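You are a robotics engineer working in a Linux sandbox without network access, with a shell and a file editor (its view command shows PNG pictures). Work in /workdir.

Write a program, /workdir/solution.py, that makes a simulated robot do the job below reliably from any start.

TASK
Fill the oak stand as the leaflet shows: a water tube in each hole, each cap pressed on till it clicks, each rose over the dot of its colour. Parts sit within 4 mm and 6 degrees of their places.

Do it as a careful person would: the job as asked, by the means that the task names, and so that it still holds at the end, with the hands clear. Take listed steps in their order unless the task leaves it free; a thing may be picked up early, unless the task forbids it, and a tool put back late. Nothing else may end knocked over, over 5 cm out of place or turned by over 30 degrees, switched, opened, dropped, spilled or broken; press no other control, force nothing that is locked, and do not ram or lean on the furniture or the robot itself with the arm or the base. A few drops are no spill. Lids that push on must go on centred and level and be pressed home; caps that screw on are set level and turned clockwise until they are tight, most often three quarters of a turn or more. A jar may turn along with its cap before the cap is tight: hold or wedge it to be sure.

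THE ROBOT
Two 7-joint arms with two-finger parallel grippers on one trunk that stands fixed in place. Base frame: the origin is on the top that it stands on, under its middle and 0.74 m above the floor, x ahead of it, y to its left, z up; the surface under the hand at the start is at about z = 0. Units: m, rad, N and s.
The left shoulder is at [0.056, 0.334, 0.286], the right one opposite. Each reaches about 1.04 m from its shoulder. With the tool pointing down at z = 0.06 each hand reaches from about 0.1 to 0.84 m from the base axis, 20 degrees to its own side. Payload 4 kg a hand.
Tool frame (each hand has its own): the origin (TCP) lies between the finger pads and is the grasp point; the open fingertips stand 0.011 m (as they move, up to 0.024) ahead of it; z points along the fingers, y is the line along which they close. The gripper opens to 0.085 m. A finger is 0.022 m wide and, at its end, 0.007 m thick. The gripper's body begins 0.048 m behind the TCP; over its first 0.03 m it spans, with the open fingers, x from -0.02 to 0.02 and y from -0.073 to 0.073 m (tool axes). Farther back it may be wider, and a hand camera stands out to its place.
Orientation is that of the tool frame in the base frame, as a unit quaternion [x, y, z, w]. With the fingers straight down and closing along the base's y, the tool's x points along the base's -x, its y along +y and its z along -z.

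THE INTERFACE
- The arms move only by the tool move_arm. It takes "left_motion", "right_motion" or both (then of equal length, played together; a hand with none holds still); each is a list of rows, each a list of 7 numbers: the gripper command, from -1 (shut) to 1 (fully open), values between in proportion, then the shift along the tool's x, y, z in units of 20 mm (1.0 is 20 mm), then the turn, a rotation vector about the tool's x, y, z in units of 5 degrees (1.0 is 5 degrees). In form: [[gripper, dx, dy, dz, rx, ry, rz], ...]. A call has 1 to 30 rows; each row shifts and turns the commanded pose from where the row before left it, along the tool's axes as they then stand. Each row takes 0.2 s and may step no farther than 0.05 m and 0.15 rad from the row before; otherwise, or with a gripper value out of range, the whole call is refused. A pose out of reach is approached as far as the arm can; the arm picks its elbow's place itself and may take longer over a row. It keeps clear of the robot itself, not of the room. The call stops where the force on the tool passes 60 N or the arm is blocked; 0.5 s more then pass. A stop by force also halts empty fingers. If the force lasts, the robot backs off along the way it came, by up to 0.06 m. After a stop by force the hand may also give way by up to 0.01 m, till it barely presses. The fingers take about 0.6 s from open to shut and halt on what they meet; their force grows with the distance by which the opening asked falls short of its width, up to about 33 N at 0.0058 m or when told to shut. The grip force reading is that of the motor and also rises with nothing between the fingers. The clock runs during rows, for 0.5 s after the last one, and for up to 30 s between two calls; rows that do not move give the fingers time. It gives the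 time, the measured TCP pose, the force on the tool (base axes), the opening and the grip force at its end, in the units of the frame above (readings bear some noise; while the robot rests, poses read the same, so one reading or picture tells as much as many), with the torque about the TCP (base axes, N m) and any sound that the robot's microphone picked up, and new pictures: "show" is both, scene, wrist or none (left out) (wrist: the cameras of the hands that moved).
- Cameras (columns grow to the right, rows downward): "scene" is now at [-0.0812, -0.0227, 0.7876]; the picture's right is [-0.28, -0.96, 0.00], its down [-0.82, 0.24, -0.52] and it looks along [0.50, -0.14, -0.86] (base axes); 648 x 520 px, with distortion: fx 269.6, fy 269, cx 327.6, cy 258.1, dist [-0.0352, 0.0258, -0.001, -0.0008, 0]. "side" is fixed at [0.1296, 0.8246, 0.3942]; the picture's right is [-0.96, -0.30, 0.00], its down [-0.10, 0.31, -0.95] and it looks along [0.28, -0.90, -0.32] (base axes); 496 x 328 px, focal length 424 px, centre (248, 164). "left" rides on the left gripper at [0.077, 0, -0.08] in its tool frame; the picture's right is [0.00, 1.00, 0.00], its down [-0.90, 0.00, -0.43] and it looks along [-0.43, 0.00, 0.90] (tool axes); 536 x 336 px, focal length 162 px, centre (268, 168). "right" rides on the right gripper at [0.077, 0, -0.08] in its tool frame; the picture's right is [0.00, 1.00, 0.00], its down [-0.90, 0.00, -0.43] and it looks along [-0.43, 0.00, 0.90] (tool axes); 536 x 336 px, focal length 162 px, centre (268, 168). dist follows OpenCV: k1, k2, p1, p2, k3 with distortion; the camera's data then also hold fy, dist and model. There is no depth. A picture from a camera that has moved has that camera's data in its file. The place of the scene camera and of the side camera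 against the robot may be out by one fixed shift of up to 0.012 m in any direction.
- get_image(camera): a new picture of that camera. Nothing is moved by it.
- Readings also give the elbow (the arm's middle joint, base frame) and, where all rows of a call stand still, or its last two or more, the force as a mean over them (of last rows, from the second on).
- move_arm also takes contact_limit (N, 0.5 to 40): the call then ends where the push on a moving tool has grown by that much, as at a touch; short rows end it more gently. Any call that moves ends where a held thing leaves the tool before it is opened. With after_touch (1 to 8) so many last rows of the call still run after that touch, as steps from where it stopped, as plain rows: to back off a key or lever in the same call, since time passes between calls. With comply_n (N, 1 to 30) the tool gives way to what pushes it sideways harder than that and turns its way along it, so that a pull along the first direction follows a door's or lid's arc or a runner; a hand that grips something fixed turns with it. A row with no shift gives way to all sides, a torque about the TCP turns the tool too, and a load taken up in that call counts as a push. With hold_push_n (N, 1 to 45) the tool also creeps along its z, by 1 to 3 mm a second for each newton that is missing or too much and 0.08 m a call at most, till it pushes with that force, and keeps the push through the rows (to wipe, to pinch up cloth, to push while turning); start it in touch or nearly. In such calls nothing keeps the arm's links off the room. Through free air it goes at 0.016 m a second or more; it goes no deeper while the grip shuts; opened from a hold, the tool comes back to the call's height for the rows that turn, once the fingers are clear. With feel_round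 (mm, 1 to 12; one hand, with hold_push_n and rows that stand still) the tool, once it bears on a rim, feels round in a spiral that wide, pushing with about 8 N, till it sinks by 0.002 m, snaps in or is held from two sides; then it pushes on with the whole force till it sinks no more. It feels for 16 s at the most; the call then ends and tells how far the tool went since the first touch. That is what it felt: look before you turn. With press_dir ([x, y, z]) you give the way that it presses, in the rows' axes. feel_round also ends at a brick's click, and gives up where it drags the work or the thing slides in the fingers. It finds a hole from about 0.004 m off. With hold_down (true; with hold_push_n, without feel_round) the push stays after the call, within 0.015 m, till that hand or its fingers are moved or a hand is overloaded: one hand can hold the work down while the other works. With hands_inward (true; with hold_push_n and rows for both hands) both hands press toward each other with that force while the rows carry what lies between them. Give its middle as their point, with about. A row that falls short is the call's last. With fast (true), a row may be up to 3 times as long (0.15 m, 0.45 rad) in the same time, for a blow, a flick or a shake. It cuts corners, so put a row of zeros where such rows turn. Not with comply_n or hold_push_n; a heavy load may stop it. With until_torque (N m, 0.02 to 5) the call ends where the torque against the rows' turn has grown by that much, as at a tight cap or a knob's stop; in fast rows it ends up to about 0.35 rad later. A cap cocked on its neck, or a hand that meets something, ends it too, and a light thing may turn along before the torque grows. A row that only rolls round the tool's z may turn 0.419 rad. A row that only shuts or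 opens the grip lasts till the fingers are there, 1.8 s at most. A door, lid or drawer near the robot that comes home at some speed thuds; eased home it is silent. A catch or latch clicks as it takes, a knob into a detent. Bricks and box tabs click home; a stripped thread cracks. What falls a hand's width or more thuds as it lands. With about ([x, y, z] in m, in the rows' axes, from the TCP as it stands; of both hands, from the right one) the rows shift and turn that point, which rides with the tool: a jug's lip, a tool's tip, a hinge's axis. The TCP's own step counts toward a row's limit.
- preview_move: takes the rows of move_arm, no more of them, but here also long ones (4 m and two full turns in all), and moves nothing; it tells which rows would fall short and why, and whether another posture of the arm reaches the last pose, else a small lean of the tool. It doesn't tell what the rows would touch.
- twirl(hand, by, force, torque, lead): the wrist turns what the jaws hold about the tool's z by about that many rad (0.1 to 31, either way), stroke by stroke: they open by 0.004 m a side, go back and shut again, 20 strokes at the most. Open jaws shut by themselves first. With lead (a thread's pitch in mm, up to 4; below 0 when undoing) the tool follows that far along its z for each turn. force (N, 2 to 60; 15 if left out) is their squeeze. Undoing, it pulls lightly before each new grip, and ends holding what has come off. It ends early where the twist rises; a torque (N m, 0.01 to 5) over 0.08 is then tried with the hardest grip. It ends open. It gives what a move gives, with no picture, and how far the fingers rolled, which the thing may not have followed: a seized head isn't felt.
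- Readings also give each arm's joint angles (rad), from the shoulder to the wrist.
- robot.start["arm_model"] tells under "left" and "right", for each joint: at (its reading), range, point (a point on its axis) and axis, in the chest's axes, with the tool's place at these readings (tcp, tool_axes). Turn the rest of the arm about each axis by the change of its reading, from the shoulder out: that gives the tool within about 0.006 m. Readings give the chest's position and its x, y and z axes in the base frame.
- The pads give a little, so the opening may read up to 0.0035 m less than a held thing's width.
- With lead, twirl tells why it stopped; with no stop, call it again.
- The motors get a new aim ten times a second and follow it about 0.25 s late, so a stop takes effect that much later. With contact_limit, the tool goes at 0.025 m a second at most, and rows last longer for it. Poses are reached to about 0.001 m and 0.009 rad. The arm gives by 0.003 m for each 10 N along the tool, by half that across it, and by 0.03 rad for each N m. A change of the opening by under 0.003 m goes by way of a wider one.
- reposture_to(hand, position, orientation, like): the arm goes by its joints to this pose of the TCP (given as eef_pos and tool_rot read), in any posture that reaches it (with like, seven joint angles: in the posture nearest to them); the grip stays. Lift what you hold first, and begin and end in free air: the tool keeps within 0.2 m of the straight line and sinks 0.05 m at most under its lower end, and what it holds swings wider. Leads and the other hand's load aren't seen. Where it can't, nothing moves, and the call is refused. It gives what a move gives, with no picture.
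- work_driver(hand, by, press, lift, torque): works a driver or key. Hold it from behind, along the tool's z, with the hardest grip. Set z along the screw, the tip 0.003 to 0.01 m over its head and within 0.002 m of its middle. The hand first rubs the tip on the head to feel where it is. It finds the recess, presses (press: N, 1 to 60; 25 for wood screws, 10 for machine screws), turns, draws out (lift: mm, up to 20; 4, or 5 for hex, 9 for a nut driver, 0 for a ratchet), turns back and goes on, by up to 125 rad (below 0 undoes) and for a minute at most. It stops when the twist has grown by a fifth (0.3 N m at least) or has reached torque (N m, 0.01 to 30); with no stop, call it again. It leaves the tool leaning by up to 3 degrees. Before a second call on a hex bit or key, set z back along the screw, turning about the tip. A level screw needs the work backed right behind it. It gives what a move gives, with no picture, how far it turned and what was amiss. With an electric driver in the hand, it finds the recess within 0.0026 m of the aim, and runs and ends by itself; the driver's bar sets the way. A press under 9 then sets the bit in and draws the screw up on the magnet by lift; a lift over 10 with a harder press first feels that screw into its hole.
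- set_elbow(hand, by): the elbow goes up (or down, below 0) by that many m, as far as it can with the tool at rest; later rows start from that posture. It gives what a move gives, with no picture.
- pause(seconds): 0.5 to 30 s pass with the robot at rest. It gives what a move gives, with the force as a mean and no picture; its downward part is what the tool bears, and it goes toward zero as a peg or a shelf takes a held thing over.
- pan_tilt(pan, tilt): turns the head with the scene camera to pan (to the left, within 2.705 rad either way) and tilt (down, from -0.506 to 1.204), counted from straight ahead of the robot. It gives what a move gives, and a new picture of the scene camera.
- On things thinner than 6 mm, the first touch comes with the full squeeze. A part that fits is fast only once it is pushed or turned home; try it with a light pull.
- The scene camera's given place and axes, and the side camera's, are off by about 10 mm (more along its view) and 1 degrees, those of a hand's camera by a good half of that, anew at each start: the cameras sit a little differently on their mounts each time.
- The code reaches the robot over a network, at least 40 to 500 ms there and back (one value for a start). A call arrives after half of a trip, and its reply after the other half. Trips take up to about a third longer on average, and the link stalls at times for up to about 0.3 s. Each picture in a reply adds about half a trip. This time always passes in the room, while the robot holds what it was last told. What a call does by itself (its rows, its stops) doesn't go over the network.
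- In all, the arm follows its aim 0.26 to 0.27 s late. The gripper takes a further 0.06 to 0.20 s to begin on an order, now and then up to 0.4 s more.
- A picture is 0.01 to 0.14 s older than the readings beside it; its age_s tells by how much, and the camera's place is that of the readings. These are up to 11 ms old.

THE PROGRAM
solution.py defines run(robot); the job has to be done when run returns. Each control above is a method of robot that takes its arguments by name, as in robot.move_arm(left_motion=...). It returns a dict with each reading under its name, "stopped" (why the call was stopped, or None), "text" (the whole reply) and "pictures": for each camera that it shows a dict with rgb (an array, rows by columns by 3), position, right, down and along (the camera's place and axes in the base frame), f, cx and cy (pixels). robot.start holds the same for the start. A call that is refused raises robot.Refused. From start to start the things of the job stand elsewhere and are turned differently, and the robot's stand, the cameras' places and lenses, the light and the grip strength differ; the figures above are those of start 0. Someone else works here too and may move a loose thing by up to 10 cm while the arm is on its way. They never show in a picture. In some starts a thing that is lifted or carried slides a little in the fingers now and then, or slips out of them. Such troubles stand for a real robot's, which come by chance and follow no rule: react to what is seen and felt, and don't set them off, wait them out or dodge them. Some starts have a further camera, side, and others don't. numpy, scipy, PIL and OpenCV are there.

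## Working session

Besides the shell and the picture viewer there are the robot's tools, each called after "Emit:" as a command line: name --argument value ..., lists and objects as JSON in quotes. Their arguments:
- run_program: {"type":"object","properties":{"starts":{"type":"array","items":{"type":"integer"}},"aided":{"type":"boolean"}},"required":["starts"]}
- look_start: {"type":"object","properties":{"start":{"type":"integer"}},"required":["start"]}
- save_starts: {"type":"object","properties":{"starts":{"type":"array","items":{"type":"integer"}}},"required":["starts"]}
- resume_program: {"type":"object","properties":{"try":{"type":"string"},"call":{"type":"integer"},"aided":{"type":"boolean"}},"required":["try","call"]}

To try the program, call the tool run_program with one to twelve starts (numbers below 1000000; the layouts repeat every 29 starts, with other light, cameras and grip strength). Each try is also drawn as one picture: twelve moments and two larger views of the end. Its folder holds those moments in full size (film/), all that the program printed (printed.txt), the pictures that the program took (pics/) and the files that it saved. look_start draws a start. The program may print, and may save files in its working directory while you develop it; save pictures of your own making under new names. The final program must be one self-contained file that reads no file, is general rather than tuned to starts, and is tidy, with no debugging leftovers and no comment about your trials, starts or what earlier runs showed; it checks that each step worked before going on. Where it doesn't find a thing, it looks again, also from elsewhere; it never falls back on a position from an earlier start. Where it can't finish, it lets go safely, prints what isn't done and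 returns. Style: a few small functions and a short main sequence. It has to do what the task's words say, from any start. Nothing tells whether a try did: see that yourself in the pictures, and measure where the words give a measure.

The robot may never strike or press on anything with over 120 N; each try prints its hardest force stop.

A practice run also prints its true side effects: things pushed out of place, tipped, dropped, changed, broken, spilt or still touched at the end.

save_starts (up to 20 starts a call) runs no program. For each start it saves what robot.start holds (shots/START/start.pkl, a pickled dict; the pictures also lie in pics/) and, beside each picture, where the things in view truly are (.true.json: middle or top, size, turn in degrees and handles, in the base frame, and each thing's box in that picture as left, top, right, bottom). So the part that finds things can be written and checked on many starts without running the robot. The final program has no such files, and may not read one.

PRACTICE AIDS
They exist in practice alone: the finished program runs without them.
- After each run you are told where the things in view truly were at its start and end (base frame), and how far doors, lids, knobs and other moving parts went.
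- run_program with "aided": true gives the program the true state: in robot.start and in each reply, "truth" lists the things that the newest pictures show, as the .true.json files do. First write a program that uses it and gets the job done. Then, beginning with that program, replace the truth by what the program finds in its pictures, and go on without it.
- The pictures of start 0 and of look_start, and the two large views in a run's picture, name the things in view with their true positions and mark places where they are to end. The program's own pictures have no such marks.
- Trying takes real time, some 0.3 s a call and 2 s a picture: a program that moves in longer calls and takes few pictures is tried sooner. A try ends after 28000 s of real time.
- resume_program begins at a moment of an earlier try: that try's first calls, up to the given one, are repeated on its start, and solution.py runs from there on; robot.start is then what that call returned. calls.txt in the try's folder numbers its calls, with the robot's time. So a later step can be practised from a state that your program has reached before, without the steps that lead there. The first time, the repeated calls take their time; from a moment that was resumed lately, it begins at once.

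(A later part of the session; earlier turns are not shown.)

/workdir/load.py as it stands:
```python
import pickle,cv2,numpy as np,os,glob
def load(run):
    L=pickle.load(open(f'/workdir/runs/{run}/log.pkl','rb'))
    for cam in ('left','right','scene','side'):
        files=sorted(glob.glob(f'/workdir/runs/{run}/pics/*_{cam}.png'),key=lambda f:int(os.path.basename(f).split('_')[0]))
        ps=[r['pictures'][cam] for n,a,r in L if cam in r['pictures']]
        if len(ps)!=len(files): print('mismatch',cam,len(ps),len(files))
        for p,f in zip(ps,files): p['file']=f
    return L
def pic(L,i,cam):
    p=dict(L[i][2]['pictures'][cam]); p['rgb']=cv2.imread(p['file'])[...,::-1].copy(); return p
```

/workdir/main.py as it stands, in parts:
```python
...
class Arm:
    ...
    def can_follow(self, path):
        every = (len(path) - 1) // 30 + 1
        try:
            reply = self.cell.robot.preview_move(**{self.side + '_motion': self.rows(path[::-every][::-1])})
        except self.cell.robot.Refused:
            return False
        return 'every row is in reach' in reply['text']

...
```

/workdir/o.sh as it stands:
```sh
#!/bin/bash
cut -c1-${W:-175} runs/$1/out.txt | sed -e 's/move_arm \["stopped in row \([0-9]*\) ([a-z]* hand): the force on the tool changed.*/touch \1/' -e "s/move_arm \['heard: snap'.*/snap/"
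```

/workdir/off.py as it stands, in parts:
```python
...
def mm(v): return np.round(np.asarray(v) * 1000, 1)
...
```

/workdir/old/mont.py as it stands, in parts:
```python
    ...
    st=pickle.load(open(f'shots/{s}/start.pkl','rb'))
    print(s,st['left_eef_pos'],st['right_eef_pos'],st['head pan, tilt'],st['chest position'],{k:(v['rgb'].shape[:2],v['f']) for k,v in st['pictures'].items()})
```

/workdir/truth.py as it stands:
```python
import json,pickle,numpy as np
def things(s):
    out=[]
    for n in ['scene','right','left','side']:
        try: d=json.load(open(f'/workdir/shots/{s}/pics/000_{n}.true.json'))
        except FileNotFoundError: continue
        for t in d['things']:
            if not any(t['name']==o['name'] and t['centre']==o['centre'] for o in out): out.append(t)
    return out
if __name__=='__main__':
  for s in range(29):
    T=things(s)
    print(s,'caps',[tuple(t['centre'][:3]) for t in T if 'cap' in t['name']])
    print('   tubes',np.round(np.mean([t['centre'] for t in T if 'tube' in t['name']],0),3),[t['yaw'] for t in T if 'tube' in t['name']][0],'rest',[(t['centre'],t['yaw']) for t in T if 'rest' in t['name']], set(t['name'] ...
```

Emit:
run_program --starts '[327,339,323,341,328,331]' --aided false

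```text
start 327: the program ran to its end; ended at 1168 s after 588 calls; force stops 0; side effects: none; picture: runs/042_start327/film.png
truly, at the start (base frame, m): water tube middle [0.175, 0.329, 0.045], turned -96.0 degrees; single rose middle [0.343, -0.382, 0.027], turned -95.0 degrees; water tube middle [0.169, 0.274, 0.045], turned -96.0 degrees; single rose middle [0.364, -0.157, 0.026], turned -88.0 degrees; water tube middle [0.164, 0.218, 0.045], turned -96.0 degrees; single rose middle [0.336, -0.456, 0.027], turned -94.0 degrees; water tube middle [0.228, 0.296, 0.045], turned -96.0 degrees; single rose middle [0.357, -0.237, 0.027], turned -97.0 degrees; water tube middle [0.222, 0.24, 0.045], turned -96.0 degrees; single rose middle [0.35, -0.309, 0.029], turned -92.0 degrees; pierced cap middle [0.012, 0.138, 0.007], turned 14.0 degrees; pierced cap middle [0.324, 0.245, 0.007], turned 130.0 degrees; pierced cap middle [0.284, 0.186, 0.007], turned -14.0 degrees; pierced cap middle [0.063, 0.401, 0.007], turned -88.0 degrees; pierced cap middle [0.317, 0.299, 0.007], turned -24.0 degrees; leaflet middle [0.467, 0.116, 0.133], turned -90.0 degrees
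truly, at the end (base frame, m): water tube middle [0.114, 0.064, 0.052], turned -46.0 degrees; single rose middle [0.115, 0.064, 0.111], turned 51.0 degrees; water tube middle [0.116, -0.08, 0.052], turned -7.0 degrees; single rose middle [0.116, -0.01, 0.11], turned -1.0 degrees; water tube middle [0.116, -0.224, 0.052], turned -51.0 degrees; single rose middle [0.117, -0.08, 0.11], turned 39.0 degrees; water tube middle [0.115, -0.009, 0.052], turned -50.0 degrees; single rose middle [0.114, -0.157, 0.111], turned 65.0 degrees; water tube middle [0.114, -0.153, 0.052], turned -51.0 degrees; single rose middle [0.119, -0.223, 0.111], turned 32.0 degrees; pierced cap middle [0.116, -0.224, 0.09], turned 70.0 degrees; pierced cap middle [0.116, -0.08, 0.09], turned 128.0 degrees; pierced cap middle [0.114, -0.154, 0.09], turned 46.0 degrees; pierced cap middle [0.114, 0.064, 0.09], turned 123.0 degrees; pierced cap middle [0.115, -0.009, 0.09], turned 21.0 degrees; cactus middle [0.49, -0.61, 0.081], turned -90.0 degrees

start 339: the program ran to its end; ended at 1096 s after 595 calls; force stops 0; side effects: none; picture: runs/042_start339/film.png
truly, at the start (base frame, m): water tube middle [0.177, 0.222, 0.045], turned -55.0 degrees; single rose middle [0.341, -0.492, 0.027], turned -94.0 degrees; water tube middle [0.209, 0.176, 0.045], turned -55.0 degrees; single rose middle [0.356, -0.265, 0.026], turned -87.0 degrees; water tube middle [0.241, 0.13, 0.045], turned -55.0 degrees; single rose middle [0.335, -0.566, 0.027], turned -93.0 degrees; water tube middle [0.239, 0.231, 0.045], turned -55.0 degrees; single rose middle [0.351, -0.345, 0.027], turned -95.0 degrees; water tube middle [0.271, 0.185, 0.045], turned -55.0 degrees; single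 rose middle [0.346, -0.418, 0.029], turned -91.0 degrees; pierced cap middle [0.228, -0.134, 0.007], turned -61.0 degrees; pierced cap middle [0.367, -0.029, 0.007], turned -142.0 degrees; pierced cap middle [0.378, 0.075, 0.007], turned 108.0 degrees; pierced cap middle [0.384, 0.194, 0.007], turned -62.0 degrees; pierced cap middle [0.326, 0.05, 0.009], turned 122.0 degrees; leaflet middle [0.521, 0.034, 0.133], turned -91.0 degrees
truly, at the end (base frame, m): water tube middle [0.164, -0.108, 0.052], turned -10.0 degrees; single rose middle [0.167, -0.037, 0.111], turned 42.0 degrees; water tube middle [0.165, -0.251, 0.052], turned -23.0 degrees; single rose middle [0.165, -0.109, 0.11], turned 4.0 degrees; water tube middle [0.165, -0.323, 0.052], turned -106.0 degrees; single rose middle [0.165, -0.179, 0.11], turned 28.0 degrees; water tube middle [0.166, -0.035, 0.052], turned -57.0 degrees; single rose middle [0.165, -0.254, 0.11], turned 53.0 degrees; water tube middle [0.165, -0.179, 0.052], turned -68.0 degrees; single rose middle [0.167, -0.325, 0.111], turned -13.0 degrees; pierced cap middle [0.165, -0.323, 0.09], turned -70.0 degrees; pierced cap middle [0.165, -0.252, 0.09], turned 145.0 degrees; pierced cap middle [0.164, -0.108, 0.09], turned 94.0 degrees; pierced cap middle [0.166, -0.035, 0.09], turned -69.0 degrees; pierced cap middle [0.165, -0.179, 0.09], turned 112.0 degrees; stem rest middle [0.353, -0.419, 0.018], turned -94.0 degrees

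start 323: the program ran to its end; ended at 843 s after 538 calls; force stops 0; side effects: none; picture: runs/042_start323/film.png
truly, at the start (base frame, m): water tube middle [0.18, 0.289, 0.045], turned -85.0 degrees; single rose middle [0.389, -0.398, 0.027], turned -83.0 degrees; water tube middle [0.186, 0.233, 0.045], turned -85.0 degrees; single rose middle [0.363, -0.172, 0.026], turned -76.0 degrees; water tube middle [0.191, 0.177, 0.045], turned -85.0 degrees; single rose middle [0.397, -0.471, 0.027], turned -82.0 degrees; water tube middle [0.239, 0.266, 0.045], turned -85.0 degrees; single rose middle [0.373, -0.252, 0.027], turned -85.0 degrees; water tube middle [0.244, 0.21, 0.045], turned -85.0 degrees; single rose middle [0.381, -0.324, 0.029], turned -80.0 degrees; pierced cap middle [0.403, -0.063, 0.007], turned -80.0 degrees; pierced cap middle [0.137, -0.054, 0.007], turned -17.0 degrees; pierced cap middle [0.345, -0.085, 0.007], turned 125.0 degrees; pierced cap middle [0.302, 0.056, 0.01], turned -5.0 degrees; pierced cap middle [0.357, 0.303, 0.007], turned -44.0 degrees; leaflet middle [0.577, 0.13, 0.133], turned -90.0 degrees
truly, at the end (base frame, m): water tube middle [0.216, 0.064, 0.052], turned -25.0 degrees; single rose middle [0.215, 0.065, 0.111], turned 32.0 degrees; water tube middle [0.215, -0.08, 0.052], turned -15.0 degrees; single rose middle [0.215, -0.009, 0.11], turned 0.0 degrees; water tube middle [0.215, -0.224, 0.052], turned -66.0 degrees; single rose middle [0.215, -0.079, 0.11], turned 30.0 degrees; water tube middle [0.214, -0.009, 0.052], turned -83.0 degrees; single rose middle [0.214, -0.152, 0.11], turned 50.0 degrees; water tube middle [0.215, -0.151, 0.052], turned -82.0 degrees; single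 rose middle [0.217, -0.225, 0.111], turned -11.0 degrees; pierced cap middle [0.215, -0.151, 0.09], turned -75.0 degrees; pierced cap middle [0.215, -0.08, 0.09], turned -22.0 degrees; pierced cap middle [0.215, -0.224, 0.09], turned 121.0 degrees; pierced cap middle [0.214, -0.009, 0.09], turned 30.0 degrees; pierced cap middle [0.216, 0.064, 0.09], turned -88.0 degrees; stem rest middle [0.39, -0.328, 0.018], turned -84.0 degrees

start 341: the program ran to its end; ended at 1831 s after 2648 calls; force stops 0; side effects: none; picture: runs/042_start341/film.png
truly, at the start (base frame, m): water tube middle [0.334, 0.181, 0.045], turned -93.0 degrees; single rose middle [0.44, -0.523, 0.027], turned -80.0 degrees; water tube middle [0.332, 0.125, 0.045], turned -93.0 degrees; single rose middle [0.402, -0.299, 0.026], turned -73.0 degrees; water tube middle [0.329, 0.069, 0.045], turned -93.0 degrees; single rose middle [0.453, -0.596, 0.027], turned -79.0 degrees; water tube middle [0.389, 0.15, 0.045], turned -93.0 degrees; single rose middle [0.416, -0.378, 0.027], turned -82.0 degrees; water tube middle [0.386, 0.094, 0.045], turned -93.0 degrees; single rose middle [0.428, -0.45, 0.029], turned -77.0 degrees; pierced cap middle [0.34, 0.281, 0.007], turned 93.0 degrees; pierced cap middle [0.093, -0.056, 0.007], turned 85.0 degrees; pierced cap middle [0.251, 0.173, 0.007], turned 46.0 degrees; pierced cap middle [0.309, -0.115, 0.007], turned -15.0 degrees; pierced cap middle [0.476, 0.097, 0.007], turned -28.0 degrees; leaflet middle [0.616, -0.008, 0.133], turned -90.0 degrees
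truly, at the end (base frame, m): water tube middle [0.266, -0.035, 0.052], turned -92.0 degrees; single rose middle [0.265, -0.036, 0.111], turned 36.0 degrees; water tube middle [0.266, -0.18, 0.052], turned -135.0 degrees; single rose middle [0.266, -0.107, 0.11], turned -4.0 degrees; water tube middle [0.264, -0.323, 0.052], turned -122.0 degrees; single rose middle [0.267, -0.18, 0.11], turned 23.0 degrees; water tube middle [0.264, -0.107, 0.052], turned -90.0 degrees; single rose middle [0.263, -0.253, 0.11], turned 46.0 degrees; water tube middle [0.264, -0.252, 0.052], turned -109.0 degrees; single rose middle [0.267, -0.321, 0.111], turned 23.0 degrees; pierced cap middle [0.266, -0.035, 0.09], turned 95.0 degrees; pierced cap middle [0.264, -0.252, 0.09], turned 69.0 degrees; pierced cap middle [0.264, -0.107, 0.09], turned 50.0 degrees; pierced cap middle [0.264, -0.323, 0.09], turned -17.0 degrees; pierced cap middle [0.266, -0.18, 0.09], turned -69.0 degrees; stem rest middle [0.434, -0.448, 0.018], turned -80.0 degrees
hole 4: there is no room at the cap
hole 4: no cap was seen
hole 4: there is no room at the cap
hole 4: there is no room at the cap
hole 4: no cap was seen
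hole 4: there is no room at the cap
hole 4: there is no room at the cap
hole 4: no cap was seen
hole 4: there is no room at the cap
hole 1: the rose did not get to the stand

start 328: the program ran to its end; ended at 1068 s after 652 calls; force stops 0; side effects: none; picture: runs/042_start328/film.png
truly, at the start (base frame, m): water tube middle [0.229, 0.291, 0.045], turned -94.0 degrees; single rose middle [0.261, -0.454, 0.027], turned -101.0 degrees; water tube middle [0.225, 0.235, 0.045], turned -94.0 degrees; single rose middle [0.304, -0.232, 0.026], turned -94.0 degrees; water tube middle [0.221, 0.18, 0.045], turned -94.0 degrees; single rose middle [0.246, -0.527, 0.027], turned -100.0 degrees; water tube middle [0.283, 0.259, 0.045], turned -94.0 degrees; single rose middle [0.289, -0.311, 0.027], turned -103.0 degrees; water tube middle [0.279, 0.204, 0.045], turned -94.0 degrees; single rose middle [0.275, -0.382, 0.029], turned -98.0 degrees; pierced cap middle [0.341, 0.215, 0.007], turned 27.0 degrees; pierced cap middle [0.116, -0.022, 0.007], turned 74.0 degrees; pierced cap middle [0.211, 0.025, 0.007], turned 92.0 degrees; pierced cap middle [0.072, 0.167, 0.007], turned -45.0 degrees; pierced cap middle [0.337, -0.143, 0.007], turned -34.0 degrees; leaflet middle [0.52, 0.096, 0.133], turned -88.0 degrees
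truly, at the end (base frame, m): water tube middle [0.166, 0.014, 0.052], turned -45.0 degrees; single rose middle [0.167, 0.015, 0.111], turned 45.0 degrees; water tube middle [0.166, -0.129, 0.052], turned -90.0 degrees; single rose middle [0.164, -0.058, 0.11], turned 1.0 degrees; water tube middle [0.165, -0.274, 0.052], turned -80.0 degrees; single rose middle [0.166, -0.129, 0.11], turned 29.0 degrees; water tube middle [0.165, -0.058, 0.052], turned -110.0 degrees; single rose middle [0.165, -0.203, 0.11], turned 52.0 degrees; water tube middle [0.165, -0.202, 0.052], turned -95.0 degrees; single rose middle [0.167, -0.275, 0.111], turned -11.0 degrees; pierced cap middle [0.165, -0.058, 0.09], turned 23.0 degrees; pierced cap middle [0.165, -0.202, 0.09], turned -108.0 degrees; pierced cap middle [0.166, -0.129, 0.09], turned 96.0 degrees; pierced cap middle [0.166, 0.015, 0.09], turned 22.0 degrees; pierced cap middle [0.165, -0.274, 0.09], turned -23.0 degrees; stem rest middle [0.282, -0.384, 0.018], turned -101.0 degrees
hole 1: the cap is not where it was seen
hole 3: no rose was seen

start 331: the program ran to its end; ended at 871 s after 546 calls; force stops 0; side effects: none; picture: runs/042_start331/film.png
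truly, at the start (base frame, m): water tube middle [0.207, 0.282, 0.045], turned -76.0 degrees; single rose middle [0.445, -0.44, 0.027], turned -100.0 degrees; water tube middle [0.22, 0.228, 0.045], turned -76.0 degrees; single rose middle [0.484, -0.217, 0.026], turned -93.0 degrees; water tube middle [0.234, 0.174, 0.045], turned -76.0 degrees; single rose middle [0.431, -0.513, 0.027], turned -99.0 degrees; water tube middle [0.268, 0.269, 0.045], turned -76.0 degrees; single rose middle [0.471, -0.296, 0.027], turned -102.0 degrees; water tube middle [0.281, 0.215, 0.045], turned -76.0 degrees; single rose middle [0.458, -0.367, 0.029], turned -97.0 degrees; pierced cap middle [0.388, 0.156, 0.007], turned -23.0 degrees; pierced cap middle [0.432, -0.086, 0.009], turned -129.0 degrees; pierced cap middle [0.414, 0.048, 0.011], turned 34.0 degrees; pierced cap middle [0.361, -0.136, 0.007], turned -159.0 degrees; pierced cap middle [0.336, 0.112, 0.007], turned -15.0 degrees; leaflet middle [0.594, 0.082, 0.133], turned -91.0 degrees
truly, at the end (base frame, m): water tube middle [0.264, 0.014, 0.052], turned -45.0 degrees; single rose middle [0.263, 0.013, 0.111], turned 37.0 degrees; water tube middle [0.265, -0.129, 0.052], turned -71.0 degrees; single rose middle [0.267, -0.058, 0.11], turned -2.0 degrees; water tube middle [0.266, -0.274, 0.052], turned -69.0 degrees; single rose middle [0.266, -0.13, 0.11], turned 22.0 degrees; water tube middle [0.266, -0.058, 0.052], turned -66.0 degrees; single rose middle [0.264, -0.202, 0.11], turned 47.0 degrees; water tube middle [0.265, -0.201, 0.052], turned -91.0 degrees; single rose middle [0.267, -0.276, 0.111], turned -27.0 degrees; pierced cap middle [0.264, 0.014, 0.09], turned -23.0 degrees; pierced cap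 middle [0.265, -0.201, 0.09], turned -124.0 degrees; pierced cap middle [0.265, -0.13, 0.09], turned 32.0 degrees; pierced cap middle [0.266, -0.274, 0.09], turned 142.0 degrees; pierced cap middle [0.266, -0.058, 0.09], turned -21.0 degrees; stem rest middle [0.465, -0.374, 0.018], turned -101.0 degrees
```

```bash
cd /workdir; ./s.sh 042_start327 042_start339 042_start323 042_start328 042_start331; for r in 327 339 323 341 328 331; do echo $r $(grep -c snap runs/042_start$r/out.txt) $(grep -c -E "thud|pop|crack" runs/042_start$r/out.txt); done
```

```text
== 042_start327
63 CALIB [0.   0.   1.   1.   0.17 1.   0.91 1.   1.   1.   1.   1.   1.   1.   1.   1.   1.   0.66] [(array([ 0.1, -0.2, -2.2]), array([-0.7 , -0.23, -0.34])), (array([ 
229 PICK cap 0 left (270, -45)
239   watch False right -61 wanted [-215.   95.] dist 685.1 tilt 0 [-0.9  0.  -0.5  1.7  0.   1.4  0.4]
245   push False foot [-0.8  1.3 -1.9] F [0.6, -0.6, 9.2]
246   watch False right -61 wanted [-184.  126.] dist 686.6 tilt 0 [-0.9  0.  -0.5  1.7  0.   1.4  0.4]
253   push False foot [-0.4  0.1 -1.4] F [0.0, 0.2, 7.4]
258   measure cap [114.2  63.5 134.4] lean 2.0@-87 moved [ 0.6  0.  -0. ] turned 0.3 [1.   0.37] 
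285   watch False right 0 wanted [-199.  111.] dist 160.0 tilt 30 [ 0.7  0.9 -0.6  1.4 -0.   1.2 -2.7]
297   hollow 1.79
304 PICK cap 1 right (315, 7)
329   hollow 1.56
340 PICK cap 2 right (0, 0)
364   hollow 1.96
368 PICK cap 3 right (345, 15)
390   hollow 1.53
395 PICK cap 4 right (345, 30)
409   measure tube [ 115.6 -224.2   12.6] lean 1.1@74 moved [ 0.7 -0.1  0.6] turned 1.1 [0.31 1.  ] 
417   hollow 1.48
421 PICK rose 0 right (0, -90)
430   picked 42.4 11.8
['550 STATE [3, 3, 3, 3, 2] t=1087 cpu 49']
== 042_start339
62 CALIB [0.   0.   0.9  1.   1.   0.97 0.8  0.92 1.   0.71 0.98 1.   0.82 0.99 1.   0.87 1.   0.93] [(array([-1.2, -1.2,  0.4]), array([ 0.3 , -0.04, -0.06])), (array([-
179 PICK tube 4 right (0, 30)
193   measure tube [ 162.7 -333.9   93.6] lean 7.3@77 moved [ 1.  -0.7 -3.1] turned 7.3 [0.62 0.96] 
196   measure tube [ 166.2 -317.9  100.1] lean 4.6@-100 moved [-0.1  0.2  3.2] turned 4.8 [0.45 1.  ] 
200   measure tube [ 169.2 -317.   101.4] lean 7.3@-134 moved [-2.1 -0.4  3.9] turned 7.2 [0.77 0.87] 
203   measure tube [ 175.1 -334.2   89.6] lean 9.3@117 moved [ 4.4  1.3 -8.6] turned 9.4 [0.53 0.84] 
206   measure tube [ 155.3 -313.6  106.4] lean 10.9@-58 moved [-2.7 -1.7  8.3] turned 10.6 [0.98 0.65] 
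214   push False foot [-1.6  0.9 -4.1] F [1.4, -3.3, 9.8]
225   push False foot [-0.1 -1.  -3.5] F [2.9, -0.3, 6.2]
230   measure tube [ 168.9 -317.9   98.7] lean 7.6@-135 moved [-1.8  0.3  3.6] turned 7.8 [0.92 0.72] 
233   measure tube [ 171.4 -333.7   92.2] lean 8.0@115 moved [ 2.1  0.1 -5.4] turned 7.8 [0.68 0.83] 
240   push False foot [-0.4 -0.9 -4.5] F [3.5, 0.1, 6.4]
286 PICK cap 0 right (0, 0)
307   hollow 2.26
311 PICK cap 1 left (15, 0)
335   hollow 2.17
339 PICK cap 2 left (0, 15)
353   measure cap [ 162.4 -181.4  138.8] lean 15.0@21 moved [-1.3 -0.2  2.8] turned 15.2 [1.   0.91] 
369   hollow 2.67
373 PICK cap 3 left (75, 30)
387   measure tube [ 164.8 -252.8   10.8] lean 0.3@56 moved [-0.3 -0.9 -1.2] turned 0.3 [0.29 1.  ] 
396   hollow 1.65
401 PICK cap 4 right (0, 30)
415   measure tube [ 165.1 -324.6   11.9] lean 1.7@93 moved [-0.  -0.2 -0.1] turned 1.7 [0.39 0.96] 
425   hollow 1.33
462 PICK rose 1 right (0, -90)
472   picked 40.0 13.9
['559 STATE [3, 3, 3, 3, 2] t=1030 cpu 38']
== 042_start323
62 CALIB [0.   0.   0.99 1.   0.08 1.   0.79 0.96 1.   0.99 1.   1.   0.98 1.   1.   0.99 1.   0.51] [(array([ 2.3, -0.9, -4. ]), array([-0.3 ,  0.01, -0.19])), (array([3
229 PICK cap 0 left (45, 0)
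253   hollow 2.31
258 PICK cap 1 right (315, 0)
272   measure cap [215.6  -9.4 134.9] lean 12.5@-156 moved [ 0.3  0.1 -2.4] turned 12.1 [0.95 0.82] 
284   hollow 1.77
288 PICK cap 2 left (15, 0)
311   hollow 3.27
315 PICK cap 3 left (0, 0)
339   hollow 2.52
343 PICK cap 4 left (0, 7)
367   hollow 2.37
['497 STATE [3, 3, 3, 3, 2] t=782 cpu 34']
== 042_start328
62 CALIB [0.   0.   0.93 1.   0.97 0.94 0.78 0.92 0.95 0.99 1.   0.99 0.45 1.   1.   1.   1.   0.57] [(array([-5.1,  4.8,  2.1]), array([-0.23,  0.28,  0.46])), (array([-
234 PICK cap 0 right (0, 0)
238   measure cap [341.2 214.9   1.4] lean 0.0@0 moved [ 0.   0.  -0.1] turned 0.0 [1. 0.] 
238 SETBACK the cap is not where it was seen
262 PICK cap 0 right (300, 15)
286   push False foot [ 2.2  0.9 -1.9] F [0.7, -0.2, 8.2]
291   measure cap [169.5  16.4 134.9] lean 16.8@28 moved [-0.1  0.4  0.6] turned 13.1 [0.92 0.71] 
291   measure tube [164.7  13.1  13.1] lean 3.0@56 moved [ 0.2 -0.3  1.1] turned 3.0 [0.38 1.  ] 
297   measure tube [160.1   9.2  12.1] lean 6.4@47 moved [-3.4 -3.5 -0. ] turned 6.4 [0.57 1.  ] 
303   push False foot [-1.7  1.5  1.6] F [-0.7, 0.1, 8.0]
308   measure cap [164.5  15.8 132.5] lean 2.9@116 moved [ 0.6  0.1 -1. ] turned 6.3 [1.   0.81] 
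308   measure tube [163.   13.6  14.9] lean 6.4@22 moved [-0.1  0.1  2.8] turned 6.4 [0.59 1.  ] 
324   hollow 2.52
329 PICK cap 1 right (0, 0)
360   hollow 3.17
365 PICK cap 2 left (0, 7)
389   hollow 2.09
394 PICK cap 3 left (180, 0)
420   hollow 2.17
424 PICK cap 4 right (345, 30)
438   measure cap [ 165.  -275.   139.1] lean 9.2@39 moved [-0.3  0.   1.7] turned 9.0 [0.67 0.78] 
438   measure tube [ 165.  -273.8   13.2] lean 1.2@76 moved [0.  0.3 1.2] turned 1.2 [0.42 0.98] 
450   hollow 1.42
489 PICK rose 1 right (0, -90)
520 SETBACK no rose was seen
584 PICK rose 3 right (355, -90)
599   measure rose [ 137.1 -162.4  141.4] lean 14.9@-53 moved [ 4.3  0.1 -5. ] turned 15.2 [1. 1.] 
['614 STATE [3, 3, 3, 3, 2] t=1005 cpu 72']
== 042_start331
62 CALIB [0.   0.   1.   1.   0.96 1.   1.   1.   1.   1.   0.92 1.   1.   1.   1.   1.   1.   1.  ] [(array([3. , 0.5, 7. ]), array([ 0.15,  0.1 , -0.42])), (array([ 4.1
230 PICK cap 0 right (0, 0)
247   measure cap [265.9  17.3 138.3] lean 9.1@12 moved [-0.4 -0.   0.9] turned 6.9 [1.   0.71] 
250   measure cap [269.7  17.1 135.3] lean 4.8@161 moved [ 0.4  0.1 -0.9] turned 7.6 [1.   0.75] 
263   hollow 1.93
273 PICK cap 1 right (0, 0)
298   hollow 1.95
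302 PICK cap 2 right (0, 0)
329   hollow 2.05
333 PICK cap 3 left (0, 0)
357   hollow 2.95
361 PICK cap 4 left (60, 0)
384   hollow 2.29
['511 STATE [3, 3, 3, 3, 2] t=815 cpu 36']
327 5 0
339 5 0
323 5 0
341 5 1
328 5 0
331 5 0
```

```bash
cd /workdir; W=210 ./o.sh 042_start341 | grep -E "PICK|SETBACK|set_down|RAKE|STOCK|STAND|STATE|RECOUNT|REFUSED" | cut -c1-260
```

```text
64 STOCK 6 t[388, 152, 45] t[333, 182, 45] t[388, 90, 45] t[323, 67, 45] t[328, 117, 45] r[417, -379, 26]3/0.04 r[401, -298, 26]1/0.12 r[429, -446, 26]4/0.10 r[444, -523, 26]0/0.41 r[456, -593, 26]2/0.16 c[475,
64 STAND [ 264.9 -179.9   52. ] lean 0.0@0 [[-0.04, -0.01, 0.05], [0.47, 0.34, -0.81], [0.72, -0.02, -0.7], [0.81, -0.5, -0.31], [0.0, -0.71, 0.71]]
64 STATE [0, 0, 0, 0, 0] t=118 cpu 13
69 PICK tube 0 right (0, 0) [332.5 182.5   5. ] lean 0.0@0 t=138
93 STATE [1, 0, 0, 0, 0] t=171 cpu 14
97 PICK tube 1 right (0, 0) [387.5 152.5   5. ] lean 0.0@0 t=178
121 STATE [1, 1, 0, 0, 0] t=215 cpu 15
125 PICK tube 2 left (45, 0) [327.5 117.5   5. ] lean 0.0@0 t=226
148 STATE [1, 1, 1, 0, 0] t=260 cpu 17
152 PICK tube 3 left (15, 0) [387.5  90.    5. ] lean 0.0@0 t=270
173 STATE [1, 1, 1, 1, 0] t=302 cpu 18
178 PICK tube 4 right (0, 15) [322.5  67.5   5. ] lean 0.0@0 t=320
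224 STOCK 6 r[417, -381, 26]3/0.04 r[401, -298, 26]1/0.11 r[454, -596, 26]2/0.14 r[429, -448, 26]4/0.07 r[446, -521, 26]0/0.39 c[473, 100, 8] c[338, 277, 8] c[248, 170, 8] c[313, -115, 8] c[88, -58, 8]
224 STATE [1, 1, 1, 1, 1] t=398 cpu 24
226 PICK cap 0 right (0, 0) [337.5 277.5   1.5] lean 0.0@0 t=407
248 STATE [2, 1, 1, 1, 1] t=438 cpu 25
252 PICK cap 1 right (0, 0) [247.5 170.    1.5] lean 0.0@0 t=446
276 STATE [2, 2, 1, 1, 1] t=479 cpu 27
280 PICK cap 2 left (15, 0) [472.5 100.    1.5] lean 0.0@0 t=490
314 STATE [2, 2, 2, 1, 1] t=526 cpu 28
647 SETBACK there is no room at the cap
702 RAKE [ 87.5 -57.5   1.5] lean 0.0@0 
730 STOCK 2 r[419, -379, 26]3/0.03 r[396, -300, 26]1/0.16 r[454, -596, 26]2/0.15 r[426, -448, 26]4/0.04 r[444, -524, 26]0/0.39
730 STATE [2, 2, 2, 1, 1] t=652 cpu 46
730 SETBACK no cap was seen
762 STOCK 3 r[417, -379, 26]3/0.04 r[404, -298, 26]1/0.11 r[434, -446, 26]4/0.07 r[444, -521, 26]0/0.43 r[454, -593, 26]2/0.14 c[305, -118, 8] c[85, -58, 8]
762 STATE [2, 2, 2, 1, 1] t=679 cpu 54
762 SETBACK there is no room at the cap
794 RAKE [ 305.  -117.5    1.5] lean 0.0@0 
852 RECOUNT [2, 2, 2, 1, 1]
882 STOCK 2 r[419, -379, 26]3/0.05 r[396, -301, 26]1/0.12 r[456, -593, 26]2/0.15 r[429, -446, 26]4/0.09 r[442, -524, 26]0/0.40 c[308, -120, 8]
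882 STATE [2, 2, 2, 1, 1] t=742 cpu 60
911 PICK cap 3 right (0, 30) [ 307.5 -120.     1.5] lean 0.0@0 t=766
912 SETBACK there is no room at the cap
941 RAKE [ 309.6 -115.7    1.5] lean 0.0@0 
999 RECOUNT [2, 2, 2, 1, 1]
1035 STOCK 2 r[417, -379, 26]3/0.05 r[396, -300, 26]1/0.16 r[429, -446, 26]4/0.02 r[454, -593, 26]2/0.14 r[442, -524, 26]0/0.39
1035 STATE [2, 2, 2, 1, 1] t=822 cpu 65
1035 SETBACK no cap was seen
1095 RECOUNT [2, 2, 2, 1, 1]
1127 STOCK 3 r[417, -379, 26]3/0.05 r[429, -448, 26]4/0.07 r[401, -298, 26]1/0.13 r[441, -523, 26]0/0.44 r[454, -596, 26]2/0.13 c[305, -115, 8] c[85, -58, 8]
1127 STATE [2, 2, 2, 1, 1] t=873 cpu 75
1460 SETBACK there is no room at the cap
1515 RAKE [ 85.  -57.5   1.5] lean 0.0@0 
1573 RECOUNT [2, 2, 2, 1, 1]
1603 STOCK 2 r[417, -379, 26]3/0.04 r[396, -300, 26]1/0.15 r[429, -446, 26]4/0.10 r[442, -524, 26]0/0.42 r[456, -593, 26]2/0.12 c[305, -120, 8]
1603 STATE [2, 2, 2, 1, 1] t=1029 cpu 93
1603 SETBACK there is no room at the cap
1638 RAKE [ 305.  -120.     1.5] lean 0.0@0 
1696 RECOUNT [2, 2, 2, 1, 1]
1733 STOCK 2 r[417, -379, 26]3/0.03 r[449, -521, 26]0/0.39 r[401, -298, 26]1/0.15 r[454, -593, 26]2/0.15 r[426, -448, 26]4/0.03
1733 STATE [2, 2, 2, 1, 1] t=1090 cpu 98
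1733 SETBACK no cap was seen
1793 RECOUNT [2, 2, 2, 1, 1]
1832 STOCK 3 r[417, -379, 26]3/0.05 r[403, -298, 26]1/0.13 r[429, -448, 26]4/0.08 r[444, -521, 26]0/0.47 r[451, -593, 26]2/0.15 c[313, -118, 8] c[85, -58, 8]
1832 STATE [2, 2, 2, 1, 1] t=1142 cpu 108
2205 SETBACK there is no room at the cap
2260 RAKE [ 85.  -57.5   1.5] lean 0.0@0 
2318 RECOUNT [2, 2, 2, 1, 1]
2355 STOCK 4 r[414, -381, 26]3/0.06 r[401, -298, 26]1/0.13 r[426, -446, 26]4/0.06 r[444, -521, 26]0/0.45 r[454, -593, 26]2/0.14 c[313, -115, 8] c[90, -60, 8]
2355 STATE [2, 2, 2, 1, 1] t=1328 cpu 137
2357 PICK cap 3 right (15, 15) [ 90.  -60.    1.5] lean 0.0@0 t=1345
2379 STATE [2, 2, 2, 2, 1] t=1374 cpu 138
2383 PICK cap 4 right (0, 15) [ 312.5 -115.     1.5] lean 0.0@0 t=1382
2407 STATE [2, 2, 2, 2, 2] t=1414 cpu 139
2412 PICK rose 0 right (0, -90) [ 351.2 -540.4   32.1] lean 93.5@12 t=1430
2423 SETBACK the rose did not get to the stand
2433 RECOUNT [2, 2, 2, 2, 2]
2455 STOCK 6 r[415, -508, 26]0/0.40 r[401, -300, 26]1/0.14 r[454, -593, 26]2/0.17 r[417, -379, 26]3/0.06 r[430, -457, 26]4/0.02
2455 STATE [2, 2, 2, 2, 2] t=1499 cpu 158
2458 PICK rose 0 right (10, -75) [ 320.1 -507.5   32.1] lean 93.5@0 t=1529
2488 STATE [3, 2, 2, 2, 2] t=1570 cpu 159
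2492 PICK rose 1 right (0, -90) [ 309.5 -326.3   32.1] lean 93.5@16 t=1579
2531 STATE [3, 3, 2, 2, 2] t=1635 cpu 161
2535 PICK rose 2 right (0, -90) [ 361.2 -612.9   32.1] lean 93.5@12 t=1646
2575 STATE [3, 3, 3, 2, 2] t=1702 cpu 162
2579 PICK rose 3 right (0, -90) [ 323.1 -391.9   32.1] lean 93.5@8 t=1713
2610 STATE [3, 3, 3, 3, 2] t=1759 cpu 164
2615 PICK rose 4 right (0, -90) [ 335.2 -463.5   32.1] lean 93.5@4 t=1773
```

```bash
cd /workdir; W=170 ./o.sh 042_start341 | awk '$1>=276 && $1<=730' | head -60; python3 - <<'E'
from off import *
run='042_start341'; L=load(run)
for i in list(range(300,335))+list(range(645,735)):
    n,a,r=L[i]
    if n!='preview_move': print(i,n,list(a)[0],mm(r['left_eef_pos']),np.round(r['left_joint angles'],1),mm(r['right_eef_pos']),np.round(r['right_joint angles'],1),r['stopped'])
    elif i<335 or i%8==0: print(i,list(a)[0],r['text'][:230].replace('\n',' | '))
E
```

```text
276   seated cap [-0.5 -1.  -0.1] [1.] 
276   hollow 2.88
276   is_seated True 
276 STATE [2, 2, 1, 1, 1] t=479 cpu 27
280 PICK cap 2 left (15, 0) [472.5 100.    1.5] lean 0.0@0 t=490
281   measure cap [476.1  97.2   1.5] lean 0.0@0 moved [ 3.6 -2.8  0. ] turned 0.0 [1.] 
284   measure cap [476.3  97.1   0.7] lean 0.0@0 moved [ 0.1 -0.  -0.8] turned 0.0 [1.   0.95] 
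284   hollow 1.08
288   picked 23.9 33.8
299   carried [ 263.3 -178.3  164.4] cam 150 23.9 33.9 [ 1.8  1.1  1.5  1.4 -1.1  1.6 -3.1]
301   watch True right 0 wanted [ -1. 309.] dist 156.7 tilt 30 [ 0.4  0.7 -0.1  1.6 -0.2  1.3 -2. ]
303   measure cap [ 264.  -178.8  139.7] lean 2.4@-41 moved [-0.  -0.2  0.9] turned 2.0 [1.   0.88] 
303   measure tube [ 264.4 -179.    11.6] lean 0.4@13 moved [-0.4  0.9 -0.4] turned 0.4 [1. 1.] 
303   seated tube [ 0.1  1.  -0.4] [1. 1.] 
308     . snap
308   push True foot [-0.3 -0.3 -7.5] F [0.4, 0.4, -0.2]
312     . move_arm ["left hand out of reach, approached as far as the arm can: row 1 (row 1: the arm would meet the robot's body; short by 0.015 m and 0.0 rad)"]
314   seated cap [ 3.2 -2.2 -1.5] [0.98] 
314   hollow 1.77
314   is_seated True 
314 STATE [2, 2, 2, 1, 1] t=526 cpu 28
323     . move_arm ["left hand out of reach, approached as far as the arm can: row 1 (row 1: the arm would meet the robot's body; short by 0.041 m and 0.0 rad)"]
325     . move_arm ["left hand out of reach, approached as far as the arm can: row 1 (row 1: the arm would meet the robot's body; short by 0.02 m and 0.0 rad)"]
332     . move_arm ["left hand out of reach, approached as far as the arm can: row 1 (row 1: the arm would meet the robot's body; short by 0.039 m and 0.0 rad)"]
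339     . move_arm ["left hand out of reach, approached as far as the arm can: row 1 (row 1: the arm would meet the robot's body; short by 0.031 m and 0.0 rad)"]
346     . move_arm ["left hand out of reach, approached as far as the arm can: row 1 (row 1: the arm would meet the robot's body; short by 0.038 m and 0.0 rad)"]
354     . move_arm ["left hand out of reach, approached as far as the arm can: row 1 (row 1: the arm would meet the robot's body; short by 0.038 m and 0.0 rad)"]
356     . move_arm ["left hand out of reach, approached as far as the arm can: row 1 (row 1: the arm would meet the robot's body; short by 0.011 m and 0.0 rad)"]
358     . move_arm ["left hand out of reach, approached as far as the arm can: row 1 (row 1: the arm would meet the robot's body; short by 0.011 m and 0.0 rad)"]
372     . move_arm ["left hand out of reach, approached as far as the arm can: row 1 (row 1: the arm would meet the robot's body; short by 0.011 m and 0.0 rad)"]
380     . move_arm ["left hand out of reach, approached as far as the arm can: row 1 (row 1: the arm would meet the robot's body; short by 0.011 m and 0.0 rad)"]
597     . move_arm ["left hand out of reach, approached as far as the arm can: row 1 (row 1: the arm would meet the robot's body; short by 0.039 m and 0.0 rad)"]
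599     . move_arm ["left hand out of reach, approached as far as the arm can: row 1 (row 1: the arm would meet the robot's body; short by 0.01 m and 0.0 rad)"]
647 SETBACK there is no room at the cap
654     . move_arm ["left hand out of reach, approached as far as the arm can: row 1 (row 1: the arm would meet the robot's body; short by 0.039 m and 0.0 rad)"]
702 RAKE [ 87.5 -57.5   1.5] lean 0.0@0 
714     . move_arm ["left hand out of reach, approached as far as the arm can: row 1 (row 1: the arm would meet the robot's body; short by 0.01 m and 0.0 rad)"]
717     . move_arm ["left hand out of reach, approached as far as the arm can: row 1 (row 1: the arm would meet the robot's body; short by 0.01 m and 0.0 rad)"]
724     . move_arm ["left hand out of reach, approached as far as the arm can: row 1 (row 1: the arm would meet the robot's body; short by 0.039 m and 0.0 rad)"]
730 STOCK 2 r[419, -379, 26]3/0.03 r[396, -300, 26]1/0.16 r[454, -596, 26]2/0.15 r[426, -448, 26]4/0.04 r[444, -524, 26]0/0.39
730 STATE [2, 2, 2, 1, 1] t=652 cpu 46
730 SETBACK no cap was seen
300 right_motion every row is in reach
301 move_arm right_motion [ 263.4 -178.3  164.3] [ 1.8  1.1  1.5  1.4 -1.1  1.6 -3.1] [360.  -96.8 121.8] [ 0.4  0.7 -0.1  1.6 -0.2  1.3 -2. ] None
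302 move_arm left_motion [ 263.4 -178.3  164.3] [ 1.8  1.1  1.5  1.4 -1.1  1.6 -3.1] [360.3 -97.1 122.3] [ 0.4  0.7 -0.1  1.6 -0.2  1.3 -2. ] None
303 move_arm right_motion [ 263.4 -178.3  164.3] [ 1.8  1.1  1.5  1.4 -1.1  1.6 -3.1] [360.2 -97.1 122.2] [ 0.4  0.7 -0.1  1.6 -0.2  1.3 -2. ] None
304 move_arm left_motion [ 265.2 -178.   122.1] [ 1.8  1.1  1.5  1.5 -1.2  1.5 -3. ] [360.3 -97.  122.2] [ 0.4  0.7 -0.1  1.6 -0.2  1.3 -2. ] None
305 move_arm left_motion [ 264.6 -177.4  121.7] [ 1.8  1.1  1.5  1.5 -1.2  1.5 -3. ] [360.3 -97.  122.2] [ 0.4  0.7 -0.1  1.6 -0.2  1.3 -2. ] None
306 move_arm left_motion [ 263.7 -178.4  122.7] [ 1.8  1.2  1.5  1.5 -1.2  1.5 -3. ] [360.3 -97.  122.2] [ 0.4  0.7 -0.1  1.6 -0.2  1.3 -2. ] None
307 move_arm left_motion [ 264.  -177.4  122.3] [ 1.8  1.2  1.5  1.5 -1.2  1.5 -3. ] [360.2 -97.  122.2] [ 0.4  0.7 -0.1  1.6 -0.2  1.3 -2. ] None
308 move_arm left_motion [ 263.5 -178.   108.7] [ 1.8  1.2  1.5  1.5 -1.2  1.5 -3. ] [360.2 -97.  122.2] [ 0.4  0.7 -0.1  1.6 -0.2  1.3 -2. ] stopped in row 5 (left hand): the force on the tool changed by as much as was asked; the commanded pose now lies on the row's line, as far along as the tool got
309 move_arm left_motion [ 263.3 -178.   108.7] [ 1.8  1.1  1.3  1.5 -1.1  1.4 -3. ] [360.3 -97.  122.2] [ 0.4  0.7 -0.1  1.6 -0.2  1.3 -2. ] None
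310 move_arm left_motion [ 263.  -178.9  108.7] [ 1.8  1.1  1.3  1.5 -1.1  1.4 -3.1] [360.3 -97.  122.2] [ 0.4  0.7 -0.1  1.6 -0.2  1.3 -2. ] None
311 move_arm left_motion [ 264.  -178.9  108.9] [ 1.8  1.1  1.3  1.5 -1.1  1.4 -3. ] [360.3 -97.  122.2] [ 0.4  0.7 -0.1  1.6 -0.2  1.3 -2. ] None
312 move_arm left_motion [ 263.8 -178.9  111. ] [ 1.8  1.1  1.3  1.5 -1.1  1.4 -3. ] [360.3 -97.  122.2] [ 0.4  0.7 -0.1  1.6 -0.2  1.3 -2. ] None
313 move_arm left_motion [ 263.8 -178.9  110.9] [ 1.8  1.1  1.3  1.5 -1.1  1.4 -3. ] [360.3 -97.  122.2] [ 0.4  0.7 -0.1  1.6 -0.2  1.3 -2. ] None
314 move_arm right_motion [ 263.8 -178.9  110.9] [ 1.8  1.1  1.3  1.5 -1.1  1.4 -3. ] [360.2 -97.  122.2] [ 0.4  0.7 -0.1  1.6 -0.2  1.3 -2. ] None
315 left_motion left hand would fall short: row 1, 2, 3, 4, 5, 6, 7, 8, 9, 10, 11, 12, 13, 14, 15, 16, 17, 18, 19, 20, 21 (row 1: the arm would meet the robot's body; short by 0.03 m and 0.0 rad; another posture of the arm reaches the last pose)
316 left_motion left hand would fall short: row 1, 2, 3 (row 1: the arm would meet the robot's body; short by 0.037 m and 0.0 rad; another posture of the arm reaches the last pose)
317 left_motion left hand would fall short: row 1, 2, 3, 4, 5 (row 1: the arm would meet the robot's body; short by 0.038 m and 0.0 rad; another posture of the arm reaches the last pose)
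318 right_motion every row is in reach
319 move_arm right_motion [ 263.7 -178.9  110.9] [ 1.8  1.1  1.3  1.5 -1.1  1.4 -3.1] [ 348.7 -471.7  350.2] [-0.6  0.  -0.2  1.7  0.   1.4  0.5] None
320 left_motion left hand would fall short: row 1 (row 1: the arm would meet the robot's body; short by 0.019 m and 0.0 rad; another posture of the arm reaches the last pose)
321 left_motion left hand would fall short: row 1, 2, 3, 4, 5, 6, 7, 8, 9, 10, 11, 12, 13, 14, 15, 16, 17, 18, 19, 20, 21 (row 1: the arm would meet the robot's body; short by 0.03 m and 0.0 rad; another posture of the arm reaches the last pose)
322 left_motion left hand would fall short: row 1, 2, 3 (row 1: the arm would meet the robot's body; short by 0.037 m and 0.0 rad; another posture of the arm reaches the last pose)
323 move_arm left_motion [ 263.8 -178.9  110.9] [ 1.8  1.1  1.3  1.5 -1.1  1.4 -3. ] [ 349.2 -471.4  350.2] [-0.6  0.  -0.2  1.7  0.   1.4  0.5] None
324 left_motion every row is in reach
325 move_arm left_motion [ 263.8 -178.9  110.9] [ 1.8  1.1  1.3  1.5 -1.1  1.4 -3. ] [ 349.2 -471.4  350.1] [-0.6  0.  -0.2  1.7  0.   1.4  0.5] None
326 left_motion left hand would fall short: row 1 (row 1: the arm would meet the robot's body; short by 0.019 m and 0.0 rad; another posture of the arm reaches the last pose)
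327 left_motion left hand would fall short: row 1, 2, 3, 4, 5, 6, 7, 8, 9, 10, 11, 12, 13, 14, 15, 16, 17, 18, 19, 20, 21 (row 1: the arm would meet the robot's body; short by 0.029 m and 0.0 rad; another posture of the arm reaches the last pose)
328 left_motion left hand would fall short: row 1, 2, 3 (row 1: the arm would meet the robot's body; short by 0.036 m and 0.0 rad; another posture of the arm reaches the last pose)
329 left_motion left hand would fall short: row 1 (row 1: the arm would meet the robot's body; short by 0.019 m and 0.0 rad; another posture of the arm reaches the last pose)
330 left_motion left hand would fall short: row 1, 2, 3, 4, 5, 6, 7, 8, 9, 10, 11, 12, 13, 14, 15, 16, 17, 18, 19, 20, 21 (row 1: the arm would meet the robot's body; short by 0.029 m and 0.0 rad; another posture of the arm reaches the last pose)
331 left_motion left hand would fall short: row 1, 2, 3 (row 1: the arm would meet the robot's body; short by 0.036 m and 0.0 rad; another posture of the arm reaches the last pose)
332 move_arm left_motion [ 263.8 -178.9  110.9] [ 1.8  1.1  1.3  1.5 -1.1  1.4 -3. ] [ 349.2 -471.4  350.1] [-0.6  0.  -0.2  1.7  0.   1.4  0.5] None
333 left_motion left hand would fall short: row 1 (row 1: the arm would meet the robot's body; short by 0.019 m and 0.0 rad; another posture of the arm reaches the last pose)
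334 left_motion left hand would fall short: row 1, 2, 3, 4, 5, 6, 7, 8, 9, 10, 11, 12, 13, 14, 15, 16, 17, 18, 19, 20, 21 (row 1: the arm would meet the robot's body; short by 0.03 m and 0.0 rad; another posture of the arm reaches the last pose)
648 left_motion left hand would fall short: row 1 (row 1: the arm would meet the robot's body; short by 0.011 m and 0.0 rad; another posture of the arm reaches the last pose)
654 move_arm left_motion [ 264.1 -179.3  119.2] [ 1.8  1.1  1.3  1.5 -1.1  1.4 -3.1] [ 349.1 -471.5  350. ] [-0.6  0.  -0.2  1.7  0.   1.4  0.5] None
656 left_motion left hand would fall short: row 1, 2, 3, 4, 5, 6, 7, 8, 9, 10, 11, 12 (row 1: the arm would meet the robot's body; short by 0.026 m and 0.0 rad; another posture of the arm reaches the last pose)
664 left_motion left hand would fall short: row 1 (row 1: the arm would meet the robot's body; short by 0.011 m and 0.0 rad; another posture of the arm reaches the last pose)
672 left_motion left hand would fall short: row 1 (row 1: the arm would meet the robot's body; short by 0.026 m and 0.0 rad; another posture of the arm reaches the last pose)
680 left_motion left hand would fall short: row 1 (row 1: the arm would meet the robot's body; short by 0.026 m and 0.0 rad; another posture of the arm reaches the last pose)
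688 left_motion left hand would fall short: row 1, 2, 3 (row 1: the arm would meet the robot's body; short by 0.011 m and 0.0 rad; another posture of the arm reaches the last pose)
696 left_motion left hand would fall short: row 1, 2, 3, 4, 5, 6, 7, 8, 9, 10, 11 (row 1: the arm would meet the robot's body; short by 0.034 m and 0.0 rad; another posture of the arm reaches the last pose)
704 left_motion left hand would fall short: row 1 (row 1: the arm would meet the robot's body; short by 0.011 m and 0.0 rad; another posture of the arm reaches the last pose)
712 left_motion left hand would fall short: row 1 (row 1: the arm would meet the robot's body; short by 0.011 m and 0.0 rad; another posture of the arm reaches the last pose)
714 move_arm left_motion [ 264.1 -179.3  119.3] [ 1.8  1.1  1.3  1.5 -1.1  1.4 -3.1] [ 349.1 -471.5  350. ] [-0.6  0.  -0.2  1.7  0.   1.4  0.5] None
717 move_arm left_motion [ 264.1 -179.3  119.2] [ 1.8  1.1  1.3  1.5 -1.1  1.4 -3.1] [ 349.  -471.5  350. ] [-0.6  0.  -0.2  1.7  0.   1.4  0.5] None
720 left_motion left hand would fall short: row 1, 2, 3 (row 1: the arm would meet the robot's body; short by 0.034 m and 0.0 rad; another posture of the arm reaches the last pose)
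724 move_arm left_motion [ 264.1 -179.3  119.3] [ 1.8  1.1  1.3  1.5 -1.1  1.4 -3.1] [ 349.1 -471.5  350. ] [-0.6  0.  -0.2  1.7  0.   1.4  0.5] None
726 move_arm right_motion [ 264.1 -179.3  119.3] [ 1.8  1.1  1.3  1.5 -1.1  1.4 -3.1] [ 405.5 -460.4  250.4] [-0.8  0.4 -0.4  1.6 -0.1  1.4  2.4] None
727 move_arm right_motion [ 264.1 -179.3  119.2] [ 1.8  1.1  1.3  1.5 -1.1  1.4 -3.1] [ 405.4 -460.3  250.5] [-0.8  0.4 -0.4  1.6 -0.1  1.4  2.4] None
728 right_motion every row is in reach
729 move_arm right_motion [ 264.2 -179.2  119.2] [ 1.8  1.1  1.3  1.5 -1.1  1.4 -3.1] [ 504.6 -258.3  298.4] [-0.3  0.4 -0.6  1.4  0.3  1.4  2.3] None
730 move_arm right_motion [ 264.2 -179.3  119.3] [ 1.8  1.1  1.3  1.5 -1.1  1.4 -3.1] [ 504.6 -258.5  298.7] [-0.3  0.4 -0.6  1.4  0.3  1.4  2.3] None
732 move_arm right_motion [ 264.1 -179.3  119.3] [ 1.8  1.1  1.3  1.5 -1.1  1.4 -3.1] [ 349.5 -469.5  348.8] [-0.6  0.  -0.1  1.7  0.   1.4  0.4] None
```

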